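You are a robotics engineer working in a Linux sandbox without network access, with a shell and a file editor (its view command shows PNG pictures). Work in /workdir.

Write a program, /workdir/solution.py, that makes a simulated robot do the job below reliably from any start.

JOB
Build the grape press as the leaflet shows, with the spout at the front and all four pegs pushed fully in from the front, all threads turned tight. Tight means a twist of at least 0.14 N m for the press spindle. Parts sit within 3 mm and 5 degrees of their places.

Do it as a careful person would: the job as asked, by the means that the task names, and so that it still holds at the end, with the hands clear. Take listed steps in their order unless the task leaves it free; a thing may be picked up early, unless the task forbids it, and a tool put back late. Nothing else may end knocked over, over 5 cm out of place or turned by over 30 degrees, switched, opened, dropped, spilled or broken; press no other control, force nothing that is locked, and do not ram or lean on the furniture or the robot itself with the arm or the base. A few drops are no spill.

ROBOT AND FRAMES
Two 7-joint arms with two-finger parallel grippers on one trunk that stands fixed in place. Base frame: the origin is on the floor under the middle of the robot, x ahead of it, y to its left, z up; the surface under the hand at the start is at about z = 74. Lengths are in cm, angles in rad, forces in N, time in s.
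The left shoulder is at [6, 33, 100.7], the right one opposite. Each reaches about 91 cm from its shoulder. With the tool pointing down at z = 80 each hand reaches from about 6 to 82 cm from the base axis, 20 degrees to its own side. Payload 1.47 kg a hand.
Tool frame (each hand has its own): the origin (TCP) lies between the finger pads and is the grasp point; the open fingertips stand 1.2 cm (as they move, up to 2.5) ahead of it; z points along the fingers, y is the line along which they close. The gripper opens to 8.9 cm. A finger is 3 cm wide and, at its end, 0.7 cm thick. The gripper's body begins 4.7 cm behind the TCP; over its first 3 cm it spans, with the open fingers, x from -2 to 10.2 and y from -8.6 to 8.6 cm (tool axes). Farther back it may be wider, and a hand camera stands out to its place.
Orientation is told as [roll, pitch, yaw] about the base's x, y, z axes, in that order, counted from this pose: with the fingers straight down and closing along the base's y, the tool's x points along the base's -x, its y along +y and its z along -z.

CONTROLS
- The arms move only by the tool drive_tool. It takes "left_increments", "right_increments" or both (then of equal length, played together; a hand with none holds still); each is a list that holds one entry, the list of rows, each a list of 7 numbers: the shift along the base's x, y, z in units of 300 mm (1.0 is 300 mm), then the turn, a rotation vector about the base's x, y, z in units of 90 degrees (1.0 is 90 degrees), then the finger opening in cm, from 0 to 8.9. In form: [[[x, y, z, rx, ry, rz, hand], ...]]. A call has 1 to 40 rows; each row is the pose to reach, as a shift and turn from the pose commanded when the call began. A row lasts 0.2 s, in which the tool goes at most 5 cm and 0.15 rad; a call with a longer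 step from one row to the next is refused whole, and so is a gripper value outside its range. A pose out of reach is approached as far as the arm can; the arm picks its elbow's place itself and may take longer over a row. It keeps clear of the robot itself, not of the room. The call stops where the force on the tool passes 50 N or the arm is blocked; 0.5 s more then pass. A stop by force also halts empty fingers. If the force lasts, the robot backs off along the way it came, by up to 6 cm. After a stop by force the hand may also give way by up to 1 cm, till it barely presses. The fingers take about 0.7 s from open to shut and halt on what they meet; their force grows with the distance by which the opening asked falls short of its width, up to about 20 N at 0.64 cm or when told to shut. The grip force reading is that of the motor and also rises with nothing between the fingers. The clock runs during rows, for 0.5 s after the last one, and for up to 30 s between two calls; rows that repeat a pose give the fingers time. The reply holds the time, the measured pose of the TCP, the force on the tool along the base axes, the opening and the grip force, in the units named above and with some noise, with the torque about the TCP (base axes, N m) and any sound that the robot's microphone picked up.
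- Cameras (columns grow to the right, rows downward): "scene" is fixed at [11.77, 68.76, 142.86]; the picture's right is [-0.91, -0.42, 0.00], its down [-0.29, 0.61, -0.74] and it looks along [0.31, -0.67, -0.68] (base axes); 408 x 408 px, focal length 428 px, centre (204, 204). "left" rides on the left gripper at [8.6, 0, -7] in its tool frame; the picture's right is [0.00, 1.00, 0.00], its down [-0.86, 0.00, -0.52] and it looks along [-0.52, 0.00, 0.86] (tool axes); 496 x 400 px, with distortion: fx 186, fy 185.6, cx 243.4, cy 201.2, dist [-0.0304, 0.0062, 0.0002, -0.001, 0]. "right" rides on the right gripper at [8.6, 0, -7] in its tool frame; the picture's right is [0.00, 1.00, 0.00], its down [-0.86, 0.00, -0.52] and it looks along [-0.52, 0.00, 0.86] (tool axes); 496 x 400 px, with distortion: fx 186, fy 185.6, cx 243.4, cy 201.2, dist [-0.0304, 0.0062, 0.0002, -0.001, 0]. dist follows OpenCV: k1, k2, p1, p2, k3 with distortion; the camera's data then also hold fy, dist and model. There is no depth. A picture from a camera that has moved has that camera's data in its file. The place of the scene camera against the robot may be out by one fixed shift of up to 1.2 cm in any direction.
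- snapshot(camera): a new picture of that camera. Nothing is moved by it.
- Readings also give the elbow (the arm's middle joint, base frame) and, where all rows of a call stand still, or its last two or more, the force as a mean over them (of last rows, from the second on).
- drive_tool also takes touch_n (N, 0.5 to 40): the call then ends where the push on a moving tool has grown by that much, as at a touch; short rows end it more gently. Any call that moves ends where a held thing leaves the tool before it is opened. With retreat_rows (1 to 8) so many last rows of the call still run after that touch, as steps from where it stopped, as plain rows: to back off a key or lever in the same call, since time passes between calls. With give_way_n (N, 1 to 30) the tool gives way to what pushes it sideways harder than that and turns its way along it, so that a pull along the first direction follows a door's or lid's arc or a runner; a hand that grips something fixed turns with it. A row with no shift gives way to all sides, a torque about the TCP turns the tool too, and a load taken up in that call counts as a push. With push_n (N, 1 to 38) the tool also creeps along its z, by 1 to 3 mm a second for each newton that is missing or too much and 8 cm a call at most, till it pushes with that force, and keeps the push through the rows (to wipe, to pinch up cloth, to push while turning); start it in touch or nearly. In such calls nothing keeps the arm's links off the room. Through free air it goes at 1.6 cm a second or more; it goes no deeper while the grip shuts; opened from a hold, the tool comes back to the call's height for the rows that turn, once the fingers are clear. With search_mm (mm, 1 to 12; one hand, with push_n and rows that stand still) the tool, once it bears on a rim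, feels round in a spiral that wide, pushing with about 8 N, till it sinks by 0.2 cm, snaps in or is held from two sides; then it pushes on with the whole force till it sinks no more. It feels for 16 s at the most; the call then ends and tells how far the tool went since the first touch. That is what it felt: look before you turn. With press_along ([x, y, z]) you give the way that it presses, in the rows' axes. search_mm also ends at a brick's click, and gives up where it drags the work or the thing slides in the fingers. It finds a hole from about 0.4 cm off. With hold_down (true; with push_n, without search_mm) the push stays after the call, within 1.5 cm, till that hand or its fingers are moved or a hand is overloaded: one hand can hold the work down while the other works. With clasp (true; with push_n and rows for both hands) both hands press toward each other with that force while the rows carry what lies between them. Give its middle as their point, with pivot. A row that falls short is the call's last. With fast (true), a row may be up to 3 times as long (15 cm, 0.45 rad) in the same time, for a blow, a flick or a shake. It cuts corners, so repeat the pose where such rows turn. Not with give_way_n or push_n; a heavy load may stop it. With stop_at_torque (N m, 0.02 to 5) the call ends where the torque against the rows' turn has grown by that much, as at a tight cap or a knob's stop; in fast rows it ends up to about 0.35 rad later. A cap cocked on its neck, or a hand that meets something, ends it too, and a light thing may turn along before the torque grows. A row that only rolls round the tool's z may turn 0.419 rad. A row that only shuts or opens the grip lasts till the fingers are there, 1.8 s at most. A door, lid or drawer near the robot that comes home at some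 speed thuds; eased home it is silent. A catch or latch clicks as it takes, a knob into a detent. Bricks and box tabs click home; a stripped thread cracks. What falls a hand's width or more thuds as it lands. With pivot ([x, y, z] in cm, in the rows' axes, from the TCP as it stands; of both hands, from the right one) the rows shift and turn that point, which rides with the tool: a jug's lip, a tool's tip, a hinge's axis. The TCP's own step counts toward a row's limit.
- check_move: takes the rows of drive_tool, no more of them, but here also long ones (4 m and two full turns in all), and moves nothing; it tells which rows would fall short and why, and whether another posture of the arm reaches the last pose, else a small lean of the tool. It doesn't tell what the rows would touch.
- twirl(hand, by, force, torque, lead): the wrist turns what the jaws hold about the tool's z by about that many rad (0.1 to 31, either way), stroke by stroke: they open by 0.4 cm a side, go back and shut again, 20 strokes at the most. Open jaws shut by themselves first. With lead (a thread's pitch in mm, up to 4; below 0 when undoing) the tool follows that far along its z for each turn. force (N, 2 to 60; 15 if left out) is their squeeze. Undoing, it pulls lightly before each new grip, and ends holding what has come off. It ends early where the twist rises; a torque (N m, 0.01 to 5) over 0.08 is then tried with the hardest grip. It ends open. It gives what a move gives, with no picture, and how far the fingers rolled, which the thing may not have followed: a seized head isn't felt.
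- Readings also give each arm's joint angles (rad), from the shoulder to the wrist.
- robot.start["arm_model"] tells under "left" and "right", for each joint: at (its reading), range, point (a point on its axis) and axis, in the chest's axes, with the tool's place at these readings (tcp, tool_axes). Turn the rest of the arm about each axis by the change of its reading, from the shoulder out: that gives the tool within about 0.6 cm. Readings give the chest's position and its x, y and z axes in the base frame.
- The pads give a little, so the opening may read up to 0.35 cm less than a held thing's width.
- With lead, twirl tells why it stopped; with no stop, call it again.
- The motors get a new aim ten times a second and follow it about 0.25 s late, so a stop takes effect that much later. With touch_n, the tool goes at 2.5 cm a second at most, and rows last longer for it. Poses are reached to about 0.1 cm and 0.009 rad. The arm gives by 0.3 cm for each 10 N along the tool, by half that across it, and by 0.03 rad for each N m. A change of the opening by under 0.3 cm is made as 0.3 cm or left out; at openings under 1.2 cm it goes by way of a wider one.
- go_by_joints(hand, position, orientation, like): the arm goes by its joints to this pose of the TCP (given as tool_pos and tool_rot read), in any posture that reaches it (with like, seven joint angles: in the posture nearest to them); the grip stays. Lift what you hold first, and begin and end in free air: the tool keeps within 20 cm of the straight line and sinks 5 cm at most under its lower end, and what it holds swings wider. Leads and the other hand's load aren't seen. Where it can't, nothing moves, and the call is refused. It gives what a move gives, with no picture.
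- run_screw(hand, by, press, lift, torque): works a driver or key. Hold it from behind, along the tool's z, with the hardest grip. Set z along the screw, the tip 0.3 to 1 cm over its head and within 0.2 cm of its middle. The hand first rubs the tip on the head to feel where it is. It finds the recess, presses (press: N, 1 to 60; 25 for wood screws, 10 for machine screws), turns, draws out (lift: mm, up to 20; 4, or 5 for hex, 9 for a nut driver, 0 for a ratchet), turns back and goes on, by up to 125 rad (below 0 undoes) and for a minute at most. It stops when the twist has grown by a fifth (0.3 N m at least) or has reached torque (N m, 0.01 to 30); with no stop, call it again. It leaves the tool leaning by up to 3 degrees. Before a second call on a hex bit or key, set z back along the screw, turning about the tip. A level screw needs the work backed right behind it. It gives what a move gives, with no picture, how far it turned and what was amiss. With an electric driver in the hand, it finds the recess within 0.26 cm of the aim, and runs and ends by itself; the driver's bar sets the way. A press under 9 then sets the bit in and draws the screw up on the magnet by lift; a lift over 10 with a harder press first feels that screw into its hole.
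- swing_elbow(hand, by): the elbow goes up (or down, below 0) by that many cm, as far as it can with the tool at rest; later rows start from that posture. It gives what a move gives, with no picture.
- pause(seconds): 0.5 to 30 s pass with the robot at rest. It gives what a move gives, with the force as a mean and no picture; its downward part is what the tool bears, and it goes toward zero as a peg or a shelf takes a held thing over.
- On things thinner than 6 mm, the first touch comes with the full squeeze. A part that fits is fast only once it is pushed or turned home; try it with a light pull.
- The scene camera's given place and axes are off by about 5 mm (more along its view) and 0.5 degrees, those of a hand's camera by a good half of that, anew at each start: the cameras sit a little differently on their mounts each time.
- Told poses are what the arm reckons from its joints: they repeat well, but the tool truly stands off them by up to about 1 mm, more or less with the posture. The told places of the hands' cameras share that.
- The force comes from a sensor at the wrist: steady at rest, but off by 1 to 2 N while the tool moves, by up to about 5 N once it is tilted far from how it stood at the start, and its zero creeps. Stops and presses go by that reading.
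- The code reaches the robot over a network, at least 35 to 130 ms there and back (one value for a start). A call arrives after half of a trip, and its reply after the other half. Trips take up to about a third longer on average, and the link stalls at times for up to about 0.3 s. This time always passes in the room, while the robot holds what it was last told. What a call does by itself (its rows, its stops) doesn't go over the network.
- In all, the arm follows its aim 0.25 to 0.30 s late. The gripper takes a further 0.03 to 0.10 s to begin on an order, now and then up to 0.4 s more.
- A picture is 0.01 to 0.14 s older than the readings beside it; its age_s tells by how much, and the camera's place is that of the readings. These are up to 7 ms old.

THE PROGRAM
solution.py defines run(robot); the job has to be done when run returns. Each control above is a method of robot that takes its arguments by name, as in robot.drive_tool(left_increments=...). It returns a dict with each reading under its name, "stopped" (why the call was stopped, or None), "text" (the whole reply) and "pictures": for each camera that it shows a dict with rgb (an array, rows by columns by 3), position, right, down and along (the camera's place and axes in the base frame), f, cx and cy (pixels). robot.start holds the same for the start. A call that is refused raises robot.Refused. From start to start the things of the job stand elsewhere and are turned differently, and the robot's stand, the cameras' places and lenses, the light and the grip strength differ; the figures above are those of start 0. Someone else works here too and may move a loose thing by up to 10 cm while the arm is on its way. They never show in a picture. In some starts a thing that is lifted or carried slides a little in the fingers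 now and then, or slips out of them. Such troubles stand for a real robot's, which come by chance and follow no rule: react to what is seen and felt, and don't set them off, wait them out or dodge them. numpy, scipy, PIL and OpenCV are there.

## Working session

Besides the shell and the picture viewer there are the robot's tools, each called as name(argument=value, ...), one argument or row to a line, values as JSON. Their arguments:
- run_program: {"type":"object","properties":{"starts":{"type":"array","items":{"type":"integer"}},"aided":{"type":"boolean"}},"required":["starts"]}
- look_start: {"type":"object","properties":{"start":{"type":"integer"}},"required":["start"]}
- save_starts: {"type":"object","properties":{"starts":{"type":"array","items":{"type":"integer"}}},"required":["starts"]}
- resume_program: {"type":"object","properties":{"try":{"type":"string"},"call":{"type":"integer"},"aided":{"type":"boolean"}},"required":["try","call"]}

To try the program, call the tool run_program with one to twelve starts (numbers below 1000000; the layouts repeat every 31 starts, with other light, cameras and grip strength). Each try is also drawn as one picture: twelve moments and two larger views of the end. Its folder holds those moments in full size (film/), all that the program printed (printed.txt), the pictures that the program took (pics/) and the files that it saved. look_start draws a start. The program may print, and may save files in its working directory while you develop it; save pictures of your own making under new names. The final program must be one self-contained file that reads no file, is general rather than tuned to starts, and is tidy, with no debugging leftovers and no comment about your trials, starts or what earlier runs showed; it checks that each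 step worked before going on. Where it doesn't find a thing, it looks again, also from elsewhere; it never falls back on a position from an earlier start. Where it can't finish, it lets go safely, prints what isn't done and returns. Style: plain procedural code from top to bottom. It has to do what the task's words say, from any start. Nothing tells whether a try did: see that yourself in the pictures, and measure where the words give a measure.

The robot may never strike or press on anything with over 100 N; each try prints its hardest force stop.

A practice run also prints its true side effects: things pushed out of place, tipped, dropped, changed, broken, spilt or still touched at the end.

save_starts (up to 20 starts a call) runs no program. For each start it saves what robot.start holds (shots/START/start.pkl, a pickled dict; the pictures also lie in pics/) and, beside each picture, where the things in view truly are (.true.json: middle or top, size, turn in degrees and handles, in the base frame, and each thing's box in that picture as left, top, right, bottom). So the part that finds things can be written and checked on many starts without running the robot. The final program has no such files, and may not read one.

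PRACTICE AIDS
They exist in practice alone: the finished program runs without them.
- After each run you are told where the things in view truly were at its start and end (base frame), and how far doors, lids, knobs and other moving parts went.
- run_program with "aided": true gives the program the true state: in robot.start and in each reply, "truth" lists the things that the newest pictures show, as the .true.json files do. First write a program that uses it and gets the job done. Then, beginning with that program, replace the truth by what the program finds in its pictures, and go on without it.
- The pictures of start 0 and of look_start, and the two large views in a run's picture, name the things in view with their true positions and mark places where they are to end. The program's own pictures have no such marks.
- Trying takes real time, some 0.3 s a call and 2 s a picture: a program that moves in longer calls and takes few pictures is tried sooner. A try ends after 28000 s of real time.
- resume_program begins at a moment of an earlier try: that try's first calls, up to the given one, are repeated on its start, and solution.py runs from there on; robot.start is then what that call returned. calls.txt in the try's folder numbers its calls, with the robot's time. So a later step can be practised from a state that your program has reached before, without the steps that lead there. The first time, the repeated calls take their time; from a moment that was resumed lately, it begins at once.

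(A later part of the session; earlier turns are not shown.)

View /workdir/runs/033_start37/film.png

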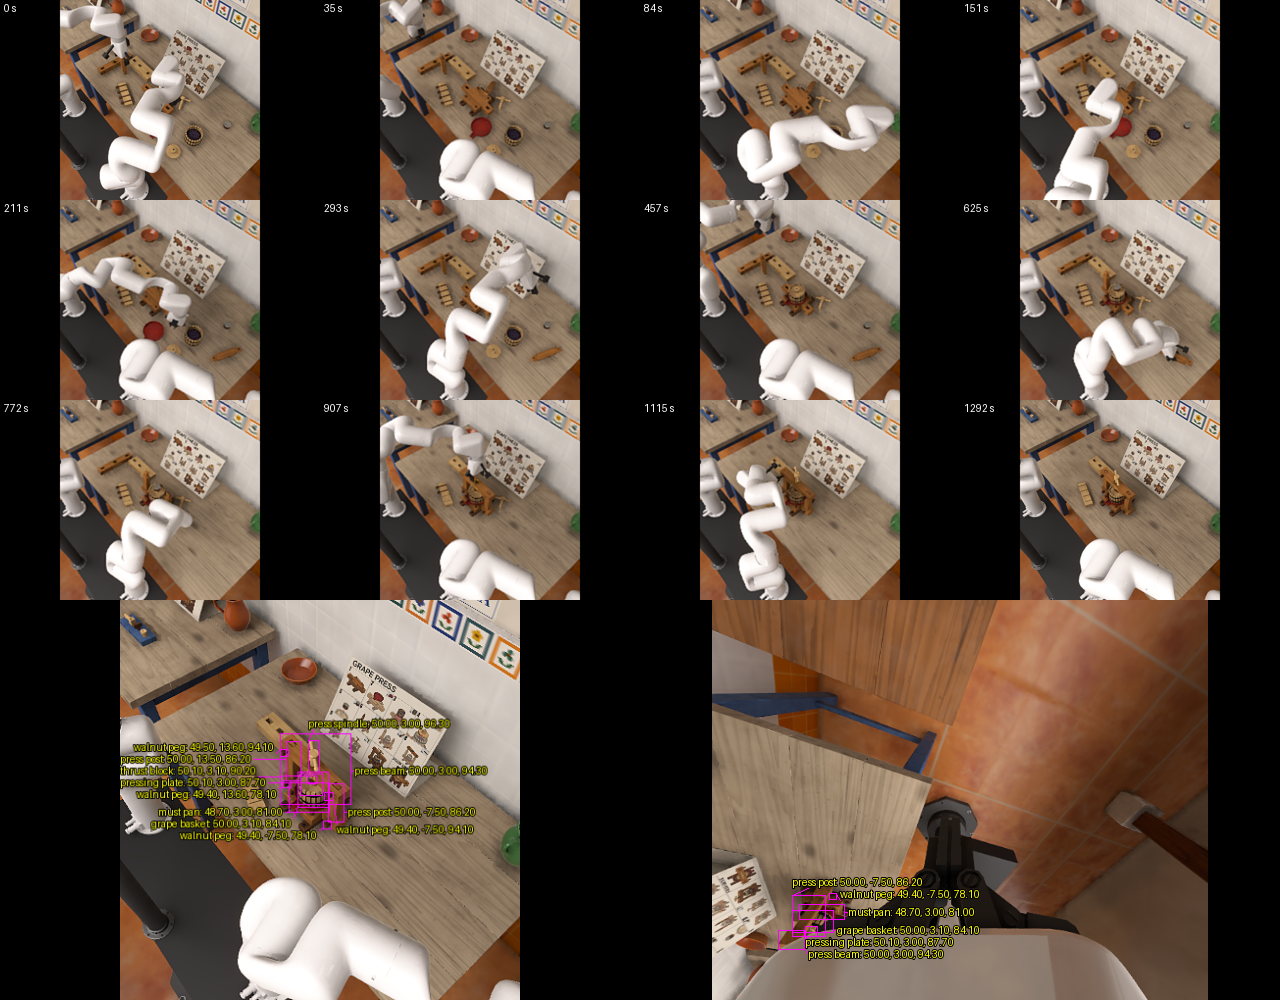

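```bash
cd /workdir; ls; cat dev/build.sh; wc -l dev/s*.py dev/debug.py
```

```text
__pycache__
data
dev
pics
runs
shots
solution.py
start0
tmp
#!/bin/bash
# build.sh [final]
cd /workdir/dev
cat s0_parts.py s1_arm.py s2_see.py s3_find.py s4_plan.py s5_do.py > ../solution.py
[ "$1" = final ] || cat debug.py >> ../solution.py
python3 -m py_compile ../solution.py && wc -l ../solution.py
  195 dev/s0_parts.py
  289 dev/s1_arm.py
  288 dev/s2_see.py
  267 dev/s3_find.py
  314 dev/s4_plan.py
  391 dev/s5_do.py
   15 dev/scat.py
   22 dev/selfcol.py
    6 dev/show.py
    6 dev/show2.py
    6 dev/showsurvey.py
    2 dev/sub.py
   84 dev/debug.py
 1885 total
```

```bash
cd /workdir/dev; cat s0_parts.py s1_arm.py
```

```text
"""Builds the grape press: finds the parts with the hand cameras, then plans, fits and checks them one by one.

Lengths are in cm. A pose is a 4 x 4 matrix in the robot's base frame.
"""
from itertools import product
from types import SimpleNamespace

import cv2
import numpy as np
from scipy import ndimage
from scipy.spatial import cKDTree
from scipy.spatial.transform import Rotation

TABLE = 74.0
CORNER, FAR_CORNER = np.array([14.0, -80.0, TABLE]), np.array([96.0, 80.0, TABLE + 36])
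CELL = 0.5
HANDS = ("left", "right")
SIDE = {"left": 1, "right": -1}
OTHER = {"left": "right", "right": "left"}
X, Y, Z = np.eye(3)
SAME = np.eye(4)
inv = np.linalg.inv
norm = np.linalg.norm
state = SimpleNamespace()


# ---------------------------------------------------------------- poses

def shift(vector):
    pose = np.eye(4)
    pose[:3, 3] = vector
    return pose


def turn(axis, degrees):
    pose = np.eye(4)
    pose[:3, :3] = Rotation.from_rotvec(np.radians(degrees) * axis).as_matrix()
    return pose


def apply(pose, points):
    return points @ pose[..., :3, :3].swapaxes(-1, -2) + pose[..., None, :3, 3]


def turn_between(start, end):
    return Rotation.from_matrix(end[..., :3, :3] @ start[..., :3, :3].swapaxes(-1, -2)).as_rotvec()


def pointing_down(place, yaw, tilt=0):
    """A tool pose. With yaw 180 the camera is on the far side, and tilt swings the fingers toward that side."""
    return shift(place) @ turn(Z, yaw) @ turn(Y, tilt + 180)


# ---------------------------------------------------------------- the shapes of the parts

def box(centre, size, colour=None, edged=True):
    """A block; without a colour it is an opening or a marking, of which only the edges count."""
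    return SimpleNamespace(axis=None, slant=None, centre=np.array(centre, float), half=np.array(size) / 2, colour=colour,
                           edged=edged)


def seam(start, end):
    """A single straight edge."""
    piece = box(np.add(start, end) / 2, np.abs(np.subtract(end, start)))
    piece.slant = np.sign(np.subtract(end, start))
    return piece


def rod(axis, centre, diameter, length, colour=None, bore=0.0, edged=True):
    piece = box(centre, np.where(np.arange(3) == axis, length, diameter), colour, edged)
    piece.axis, piece.bore = axis, bore / 2
    return piece


BOTH = (-1, 1)
POST_Y = 10.5
PEG_SLOTS = (-6.9, -2.3, 2.3, 6.9)
PARTS = ("pan", "basket", "plate", "block", "post", "peg", "beam", "spindle")
STACKED = PARTS[:4]  # these have play in their seats
STEPS = ("pan", "basket", "plate", "block", "post", "post", "peg", "peg", "beam", "peg", "peg", "spindle")
SHAPES = {
    "base": [box((0, 0, 4.2), (4.8, 27.4, 3.6), "oak")]
    + [box((s * 4.7, 0, 4.2), (4.6, 14.0, 3.6), "oak") for s in BOTH]
    + [box((0, s * 5.16, 1.2), (19.3, 3.1, 2.4), "walnut") for s in BOTH]
    + [box((0, s * POST_Y, 4.2), (1.7, 2.7, 3.6)) for s in BOTH]
    + [rod(0, (0, s * POST_Y, 4.2), 1.0, 4.8) for s in BOTH]
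    + [rod(2, (s * 5.18, t * 5.18, 6.5), 1.5, 1.0, "walnut") for s in BOTH for t in BOTH],
    "pan": [rod(2, (0, 0, 1.0), 12.65, 2.0, "red", 12.2, False), rod(2, (0, 0, 2.0), 13.1, 0, "red", 12.4),
            rod(2, (0, 0, 0.15), 12.2, 0.3, "red", 0, False), rod(2, (0, 0, 0), 12.65, 0),
            box((-7.7, 0, 0.15), (2.9, 2.7, 0.3), "red", False), seam((-9.15, -1.35, 0.15), (-9.15, 1.35, 0.15))]
    + [box((x, s * 1.2, height / 2), (1.4, 0.3, height), "red", False) for s in BOTH for x, height in ((-7.05, 1.4), (-8.45, 0.85))]
    + [seam((-6.5, s * 1.35, high), (-9.15, s * 1.35, low)) for s in BOTH for high, low in ((2.0, 0.9), (0, 0))],
    "basket": [rod(2, (0, 0, 3.75), 10.2, 7.5, "maple", 8.8), rod(2, (0, 0, 7.45), 8.8, 0), rod(2, (0, 0, 4.65), 8.8, 0),
               rod(2, (0, 0, 2.3), 8.8, 4.6, "dark", 0, False)],
    "plate": [rod(2, (0, 0, 0.6), 8.5, 1.2, "maple"), rod(2, (0, 0, 2.3), 3.2, 2.2, "maple"),
              rod(2, (0, 0, 3.8), 0.7, 0.8, "steel")],
    "block": [rod(2, (0, 0, 1.17), 4.3, 2.34, "walnut")],
    "post": [box((0, 0, 0), (3.2, 3.6, 12.4), "oak")]
    + [box((0, 0, s * 7.925), (1.5, 2.55, 3.45), "oak") for s in BOTH]
    + [rod(0, (0, 0, s * 8.0), 1.0, 1.5) for s in BOTH],
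    "peg": [rod(2, (0, 0, -1.05), 1.7, 1.9, "walnut"), rod(2, (0, 0, 2.6), 0.95, 5.4, "walnut")],
    "beam": [box((0, 0, 1.8), (4.8, 27.4, 3.6), "oak"), rod(2, (0, 0, 3.8), 4.0, 0), rod(2, (0, 0, 3.8), 2.2, 0)]
    + [box((0, s * POST_Y, 1.8), (1.7, 2.7, 3.6)) for s in BOTH]
    + [rod(0, (0, s * POST_Y, 1.8), 1.0, 4.8) for s in BOTH],
    "spindle": [rod(2, (0, 0, 8.5), 3.2, 2.4, "maple"), rod(1, (0, 0, 8.35), 1.2, 8.6, "maple"),
                rod(2, (0, 0, 4.65), 2.0, 5.3, "maple"), rod(2, (0, 0, 1.0), 1.35, 2.0, "maple")]
    + [rod(1, (0, s * 4.95, 8.35), 1.6, 1.5, "maple", 0, False) for s in BOTH],
    "post holder": [box((0, 0, 1.9), (8.0, 23.0, 3.8), "maple")],
    "peg holder": [box((0, 0, 0.95), (5.2, 19.0, 1.9), "maple", False), box((0, 0, 1.3), (5.2, 19.0, 2.6))]
    + [box((0, y, 2.2), (5.2, length, 0.8), "maple", False) for y, length in ((-8.6, 1.8), (-4.6, 3), (0, 3), (4.6, 3), (8.6, 1.8))],
    "leaflet": [box((0.1, 0, 14.85), (0.2, 42.0, 29.7), "paper")],
    "dish": [rod(2, (0, 0, 2.2), 15.5, 4.4, "clay")],
    "jug": [rod(2, (0, 0, 2.5), 13.0, 5.0, "green"), rod(2, (0, 0, 10.5), 21.0, 11.0, "green")],
    "unseen": [box((65, 0, 9.5), (90, 220, 19), "dark"), box((93, 0, 12.5), (34, 220, 25), "dark")],
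}


# the ways in which each thing can lie on the table, and the turns that leave it looking the same
LYING = turn(Y, 90)
RESTS = {kind: [SAME] for kind in SHAPES}
RESTS["post"] = [shift(1.6 * Z) @ LYING, shift(1.8 * Z) @ turn(X, 90), shift(9.7 * Z)]
RESTS["spindle"] = [SAME, shift(0.68 * Z) @ turn(Y, 83.5)]
RESTS["peg"] = [shift(0.85 * Z) @ turn(Y, 94.5)]
RESTS["leaflet"] = [turn(Y, 26.8)]
ROUND = ("basket", "plate", "block", "peg")
ALIKE = {kind: [SAME] for kind in SHAPES}
ALIKE.update({kind: [SAME, turn(Z, 180)] for kind in ("base", "beam", "spindle", "post holder", "peg holder")})
ALIKE["post"] = [SAME, turn(X, 180), turn(Y, 180), turn(Z, 180)]
LIMITS = {kind: [piece.centre + s * piece.half for piece in shape for s in BOTH] for kind, shape in SHAPES.items()}
HALF = {kind: np.ptp(limits, axis=0) / 2 for kind, limits in LIMITS.items()}
CENTRE = {kind: np.min(limits, axis=0) + HALF[kind] for kind, limits in LIMITS.items()}
SIZE = {kind: norm(half) for kind, half in HALF.items()}


def new_thing(kind, pose):
    return SimpleNamespace(kind=kind, pose=pose, shape=SHAPES[kind], fitted=False, belief=None, merit=0)


def distance_to(shape, points):
    """Signed distance from points, given in the shape's frame, to its solid pieces."""
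    nearest = np.full(points.shape[:-1], 99.0)
    for piece in shape:
        if piece.colour is None:
            continue
        local = points - piece.centre
        if piece.axis is None:
            over = [np.abs(local[..., i]) - piece.half[i] for i in range(3)]
        else:
            radius = np.hypot(local[..., piece.axis - 1], local[..., piece.axis - 2])
            radial = radius - piece.half[piece.axis - 1]
            over = [np.maximum(radial, piece.bore - radius) if piece.bore else radial,
                    np.abs(local[..., piece.axis]) - piece.half[piece.axis]]
        outside = np.sqrt(sum(np.maximum(o, 0) ** 2 for o in over))
        nearest = np.minimum(nearest, outside + np.minimum(np.max(over, axis=0), 0))
    return nearest


def middle(thing):
    return thing.pose[:3, :3] @ CENTRE[thing.kind] + thing.pose[:3, 3]


def grown(shape, by):
    return [SimpleNamespace(**{**vars(p), "half": (p.half + by).clip(0.1), "bore": 0}) for p in shape if p.colour]


def skin(shape, step):
    """Points spread over the surface of a shape."""
    found = []
    for piece in shape:
        if piece.colour is None:
            continue
        grid = np.array(list(product(*[np.linspace(-1, 1, int(2 * h / step) + 2) for h in piece.half])))
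        grid = grid[np.abs(grid).max(axis=1) > 0.999]
        if piece.axis is not None:
            across = np.arange(3) != piece.axis
            ring = grid[:, across]
            grid[:, across] *= (np.abs(ring).max(axis=1) / norm(ring, axis=1).clip(1e-9))[:, None]
        found.append(piece.centre + piece.half * grid)
    found = np.concatenate(found)
    return found[np.abs(distance_to(shape, found)) < 0.01]


def room(points, pads, things):
    """How much more than their pads the points (... x n x 3) stand off the table and the things."""
    flat, pads = points.reshape(-1, 3), np.broadcast_to(pads, points.shape[:-1]).ravel()
    spare = flat[:, 2] - TABLE - pads
    lows, highs = flat.T.copy() - (pads + 2), flat.T.copy() + (pads + 2)
    for thing in things:
        centre, half = middle(thing)[:, None], np.abs(thing.pose[:3, :3]) @ HALF[thing.kind][:, None]
        near = np.flatnonzero(((highs > centre - half) & (lows < centre + half)).all(axis=0))
        if len(near):
            local = (flat[near] - thing.pose[:3, 3]) @ thing.pose[:3, :3]
            spare[near] = np.minimum(spare[near], distance_to(thing.shape, local) - pads[near])
    return spare.reshape(points.shape[:-1]).min(axis=-1).clip(None, 2)


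# ---------------------------------------------------------------- the arms and hands as models

HAND_BODY = [box((0.5, 0, -6.4), (5.4, 10.6, 3.4), "white"), box((0, 0, -11.8), (7.4, 10.6, 7.4), "white"),
             box((-4.4, 0, -10.1), (2.8, 5.0, 3.8), "black"), box((9.3, 0, -8.0), (3.4, 2.8, 3.2), "black"),
             box((5.8, 0, -10.6), (3.8, 1.6, 3.4), "black")]
CAMERA = np.array([8.6, 0, -7])
BODY_SKIN = np.vstack([skin(HAND_BODY[:1], 1.8), skin(HAND_BODY[1:], 3.0)])
POLE = np.array([-14.0, 0.0])
PARKED = {hand: pointing_down((24, side * 80, 112), 180 + side * 69) for hand, side in SIDE.items()}
CLEARANCE = 1.5  # kept on the way from one place to another
UNSEEN = new_thing("unseen", shift(TABLE * Z))  # where things may stand that aren't known


def fingertip(opening):
    """How far the fingertips stand ahead of the tool's origin."""
    return 2.5 - 1.3 * (opening / 8.9) ** 2.2


def finger_shape(opening):
    tip, half = fingertip(opening), opening / 2
    pieces = (((half + 0.35, tip - 0.5), (3.0, 0.7, 1.0)), ((half + 0.6, tip - 2.6), (3.0, 1.2, 3.2)),
              ((half + 1.7, tip - 5.0), (2.4, 2.2, 1.8)), ((half + 3.2, tip - 6.4), (2.4, 2.6, 1.8)))
    return [box((0, s * y, z), size, "black") for s in BOTH for (y, z), size in pieces]


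def hand_points(opening):
    """Points on the hand, in the tool's frame, and the clearance that each should keep."""
    fingers = skin(finger_shape(opening), 1.1)
    pads = np.where(fingers[:, 2] > fingertip(opening) - 4.3, 0.2, 0.4)
    return np.vstack([fingers, BODY_SKIN]), np.concatenate([pads, np.full(len(BODY_SKIN), 1.0)])


def read_arm(hand):
    model = {key: np.array(value, float) for key, value in state.robot.start["arm_model"][hand].items()}
    chest = np.eye(4)
    chest[:3, :3], chest[:3, 3] = np.transpose(state.reply["chest axes"]), state.reply["chest position"]
    axes, points = model["axis"] / norm(model["axis"], axis=1)[:, None] @ chest[:3, :3].T, apply(chest, model["point"])
    twists = np.zeros((7, 4, 4))
    twists[:, :3, :3] = np.cross(np.eye(3), axes[:, None])
    twists[:, :3, 3] = np.cross(points, axes)
    home = shift(model["tcp"])
    home[:3, :3] = Rotation.from_matrix(model["tool_axes"].T).as_matrix()
    return SimpleNamespace(at=model["at"], low=model["range"][:, 0], high=model["range"][:, 1], axes=axes,
                           points=points, twists=twists, home=chest @ home)


def forward(hand, joints):
    """Tool poses, joint axes and joint places for rows of joint angles."""
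    arm = state.arms[hand]
    chain = np.broadcast_to(SAME, (len(joints), 4, 4))
    axes, places = [], []
    for i, twist in enumerate(arm.twists):
        axes.append(chain[:, :3, :3] @ arm.axes[i])
        places.append(chain[:, :3, :3] @ arm.points[i] + chain[:, :3, 3])
        angle = (joints[:, i] - arm.at[i])[:, None, None]
        chain = chain @ (SAME + np.sin(angle) * twist + (1 - np.cos(angle)) * (twist @ twist))
    return chain @ arm.home, np.stack(axes, 1), np.stack(places, 1)


def inverse(hand, poses, joints, rounds=30):
    """Joint angles near the given ones that reach the poses with the elbow up, and whether they do."""
    arm = state.arms[hand]
    joints = joints.copy()
    for step in range(rounds):
        tools, axes, places = forward(hand, joints)
        error = np.hstack([(poses[:, :3, 3] - tools[:, :3, 3]) / 30, turn_between(tools, poses)])
        effect = np.concatenate([np.cross(axes, tools[:, None, :3, 3] - places) / 30, axes], axis=2)
        drift = np.zeros_like(joints)
        drift[:, 2] = -0.3 * joints[:, 2] * (step < rounds - 5)
        wanted = error - np.einsum("nji,nj->ni", effect, drift)
        change = drift + (effect @ np.linalg.solve(effect.swapaxes(1, 2) @ effect + 0.002 * np.eye(6),
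                                                   wanted[..., None]))[..., 0]
        joints += change / np.maximum(1, 2 * np.abs(change).max(axis=1, keepdims=True))
        joints[:, 0::2] = (joints[:, 0::2] + np.pi) % (2 * np.pi) - np.pi
        joints[:, 1::2] = joints[:, 1::2].clip(arm.low[1::2], arm.high[1::2])
    return joints, norm(error, axis=1) < 0.003


def skeleton(hand, joints):
    """The tool poses and points along the arm: 8 on column and upper arm, 6 on the forearm, 6 on the hand."""
    tools, _, places = forward(hand, joints)
    lines = ((places[:, 0] - 27 * Z, places[:, 0], 4), (places[:, 0], places[:, 2], 4), (places[:, 3], places[:, 4], 6))
    points = [a + (b - a) * k / n for a, b, n in lines for k in range(1, n + 1)]
    on_hand = np.array([[0, 0, -25], [0, 0, -19], [0, 0, -13], [0, 0, -7], [0, 0, -1], [6, 0, -9]])
    return tools, np.concatenate([np.stack(points, 1), apply(tools, on_hand)], axis=1)


def arm_room(hand, joints, things):
    """The tool poses, the arm's room to spare toward the robot itself, and that toward the table and the things."""
    tools, points = skeleton(hand, joints)
    apart = norm(points[:, 4:, None] - state.idle[OTHER[hand]], axis=-1).min(axis=(1, 2)) - 18.5
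    own = norm(points[:, 13:, None] - points[:, None, :8], axis=-1).min(axis=(1, 2)) - 15.5
    pole = norm(points[..., :2] - POLE, axis=-1).min(axis=1) - 17
    return tools, np.min([apart, own, pole], axis=0), room(points[:, 8:16], np.array([8.0] * 6 + [6.5, 5.5]), things)


def strain(hand, joints, things):
    """How awkward the postures are; infinite for those that are not to be used."""
    arm = state.arms[hand]
    play = np.minimum(joints - arm.low, arm.high - joints)
    play[:, 3] = np.minimum(play[:, 3], joints[:, 3] - 0.42)
    spare = np.minimum(*arm_room(hand, joints, things)[1:])
    cost = 6 * ((0.6 - play).clip(0) ** 2).sum(axis=1) + 0.5 * np.abs(joints[:, 2]) + 0.1 * np.abs(joints[:, 4])
    return np.where((play.min(axis=1) > 0.12) & (spare > 0), cost + 0.45 * (2 - spare), np.inf)


def postures(hand, chains, things):
    """For each chain of tool poses (n x k x 4 x 4), the best joint angles along it and their strain."""
    arm = state.arms[hand]
    out = chains[:, 0, :3, 3] - 25 * chains[:, 0, :3, 2] - arm.points[0]
    wrists = np.array([(roll, bend, spin) for roll, bend in ((0, 1.2), (0, -0.7), (1.6, 0.9), (-1.6, 0.9))
                       for spin in (-1.6, 1.6)])
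    joints = np.zeros((len(chains), len(wrists), 7))
    joints[..., 0] = (np.arctan2(out[:, 1], out[:, 0]) * arm.axes[0, 2])[:, None]
    joints[..., 3], joints[..., 4:] = 1.8, wrists
    joints = joints.reshape(-1, 7)
    chains = np.repeat(chains, len(wrists), axis=0)
    found, cost = np.zeros(chains.shape[:2] + (7,)), np.zeros(len(chains))
    for k in range(chains.shape[1]):
        alive = np.isfinite(cost)
        if not alive.any():
            break
        solved, reached = inverse(hand, chains[alive, k], joints[alive], 12 if k else 30)
        if k:
            reached &= np.abs(solved - joints[alive]).max(axis=1) < 1.0
        cost[alive] = np.maximum(cost[alive], np.where(reached, strain(hand, solved, things), np.inf))
        joints[alive] = found[alive, k] = solved
    best = cost.reshape(-1, len(wrists)).argmin(axis=1) + np.arange(0, len(cost), len(wrists))
    return found[best], cost[best]


# ---------------------------------------------------------------- moving

def measured_joints(hand):
    return np.array(state.reply[hand + "_joint angles"])


def arms_now():
    return {hand: skeleton(hand, measured_joints(hand)[None])[1][0] for hand in HANDS}


def tool(hand):
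    pose = shift(state.reply[hand + "_tool_pos"])
    pose[:3, :3] = Rotation.from_euler("xyz", state.reply[hand + "_tool_rot"]).as_matrix()
    return pose @ turn(Y, 180)


def rows_along(hand, poses, step):
    """Rows that lead from the tool's pose through the poses in straight lines."""
    rows, start = [], tool(hand)
    for a, b in zip([start] + poses[:-1], poses):
        way, spin = b[:3, 3] - a[:3, 3], turn_between(a, b)
        count = int(max(1, np.ceil(norm(way) / step), np.ceil(norm(spin) / 0.12)))
        for k in np.arange(1, count + 1) / count:
            rotation = Rotation.from_rotvec(k * spin) * Rotation.from_rotvec(turn_between(start, a))
            rows.append([*((a[:3, 3] + k * way - start[:3, 3]) / 30), *(rotation.as_rotvec() / (np.pi / 2)),
                         state.opening[hand]])
    return rows


def drive(hand, rows, **options):
    state.reply = state.robot.drive_tool(**{hand + "_increments": [rows]}, **options)
    return state.reply["stopped"]


def move(hand, pose, step=3.0, **options):
    """Moves the tool in a straight line; tells whether it got there."""
    for _ in range(4):
        rows = rows_along(hand, [pose], step)
        if drive(hand, rows[:40], **options):
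            return False
        if len(rows) <= 40:
            break
    return norm(tool(hand)[:3, 3] - pose[:3, 3]) < 0.4


def stand(hand, rows, **options):
    return drive(hand, [[0, 0, 0, 0, 0, 0, state.opening[hand]]] * rows, **options)


def set_fingers(hand, opening):
    state.opening[hand] = float(np.clip(opening, 0, 8.9))
    stand(hand, 2)


def obstacles(*left_out):
    return [t for t in state.things + state.clutter if not any(t is other for other in left_out)]


def path_room(hand, start, end, points, pads, things):
    """The least room to spare for the arm and these points of the hand on the way between two postures."""
    joints = np.linspace(start, end, int(np.abs(end - start).max() / 0.04) + 2)
    tools, inner, outer = arm_room(hand, joints, things)
    if inner.min() < min(0, inner[0]) - 0.3:
        return -99
    return min(outer.min(), room(apply(tools, points), pads, things).min())


def ways_out(hand, joints, *moving):
    """Postures to which the tool can rise or draw back from this one, each with the length of that way."""
    arm, pose = state.arms[hand], forward(hand, joints[None])[0][0]
    least = min(path_room(hand, joints, joints, *moving) - 0.2, 0.2)
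    inward = (arm.points[0] - pose[:3, 3]) * (1, 1, 0)
    found = [(0, [joints])]
    for extra, way in enumerate((Z, Z - pose[:3, 2], Z + 0.6 * inward / norm(inward), Z - 0.6 * inward / norm(inward))):
        stops = [joints]
        for length in (4, 9, 15, 22, 30):
            (raised,), (reached,) = inverse(hand, (shift(length * way / norm(way)) @ pose)[None], stops[-1][None], 12)
            if not reached or np.abs(raised - stops[-1]).max() > 0.8 or (np.abs(raised) > arm.high - 0.08)[0::2].any() \
                    or path_room(hand, stops[-1], raised, *moving) < least:
                break
            stops = stops + [raised]
            found.append((length + 4 * extra, [joints, *stops[2:-1:2], raised]))
    return found


def route(hand, start, goal, opening, load, things):
    """Postures that lead from start to goal: with a load as low as is clear, else well above the table."""
    points, pads = hand_points(opening)
    if load:
        carried = apply(load.pose, skin(load.thing.shape, 1.5))
        points, pads = np.vstack([points, carried]), np.concatenate([pads, np.full(len(carried), 0.3)])
    ends = sorted(product(*(ways_out(hand, joints, points, pads, things) for joints in (start, goal))),
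                  key=lambda pair: pair[0][0] + pair[1][0] + 0.5 * abs(pair[0][0] - pair[1][0]))
    places = forward(hand, np.array([start, goal]))[0][:, :3, 3]
    far = not load and norm(places[0] - places[1]) > 20
    for avoided in ([things + [UNSEEN], things] if far else [things]):
        free = {id(stops): path_room(hand, stops[-1], stops[-1], points, pads, avoided) >= CLEARANCE
                for stops in {id(stops): stops for pair in ends for _, stops in pair}.values()}
        pairs = [(out, back) for (_, out), (_, back) in ends if free[id(out)] and free[id(back)]]
        ways = [(out, [], back) for out, back in pairs[:60]]
        for (lean, fold), (out, back) in product(((-0.1, 1.5), (-0.4, 1.5), (-0.1, 1.1)), pairs[::len(pairs) // 6 + 1]):
            ways.append((out, [np.array([q[0], lean, 0, fold, *q[4:]]) for q in (out[-1], back[-1])], back))
        for out, high, back in ways:
            stops = [out[-1], *high, back[-1]]
            if all(upright(hand, a, b, load) and path_room(hand, a, b, points, pads, avoided) >= CLEARANCE
                   for a, b in zip(stops, stops[1:])):
                return out + high + back[::-1]
    return None


def upright(hand, start, end, load):
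    """Whether the basket, if that is the load, stays upright on the way between two postures."""
    if not load or load.thing.kind != "basket":
        return True
    return (forward(hand, np.linspace(start, end, 12))[0] @ load.pose)[:, 2, 2].min() > 0.85


def hop(hand, joints, pose=None, splits=2):
    """Goes by the joints to a posture nearby; where that is refused, in halves, and at last in a straight line."""
    pose = forward(hand, joints[None])[0][0] if pose is None else pose
    angles = Rotation.from_matrix((pose @ turn(Y, 180))[:3, :3]).as_euler("xyz")
    try:
        state.reply = state.robot.go_by_joints(hand=hand, position=pose[:3, 3].tolist(),
                                               orientation=angles.tolist(), like=joints.tolist())
    except state.robot.Refused:
        if splits == 0:
            return move(hand, pose)
        return hop(hand, (measured_joints(hand) + joints) / 2, None, splits - 1) and hop(hand, joints, pose, splits - 1)
    return not state.reply["stopped"]


def travel(hand, goal, pose=None):
    """Takes the arm by its joints to the goal posture, and the tool to the pose if one is given."""
    load = state.load[hand]
    state.idle = arms_now()
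    way = route(hand, measured_joints(hand), goal, state.reply[hand + "_grip_width"], load, obstacles(load and load.thing))
    if way is None:
        return False
    stops = [q for a, b in zip(way, way[1:]) for q in np.linspace(a, b, int(np.ceil(np.abs(b - a).max() / 0.7)) + 1)[1:]]
    return all(hop(hand, q) for q in stops[:-1]) and hop(hand, goal, pose)


def go_to(hand, pose):
    """Takes the empty hand to a pose in free air; tells whether it got there."""
    points, pads = hand_points(state.opening[hand])
    state.idle = arms_now()
    joints, cost = postures(hand, pose[None, None], obstacles())
    return np.isfinite(cost[0]) and room(apply(pose, points), pads, obstacles()) > 1 and travel(hand, joints[0, 0], pose)


def park(hand):
    """Takes the arm out of the other one's way, to the side of the table."""
    return norm(tool(hand)[:3, 3] - PARKED[hand][:3, 3]) < 3 or go_to(hand, PARKED[hand])


def make_way_for(hand):
    return park(OTHER[hand]) or not state.load[hand] and park(hand) and park(OTHER[hand])
```

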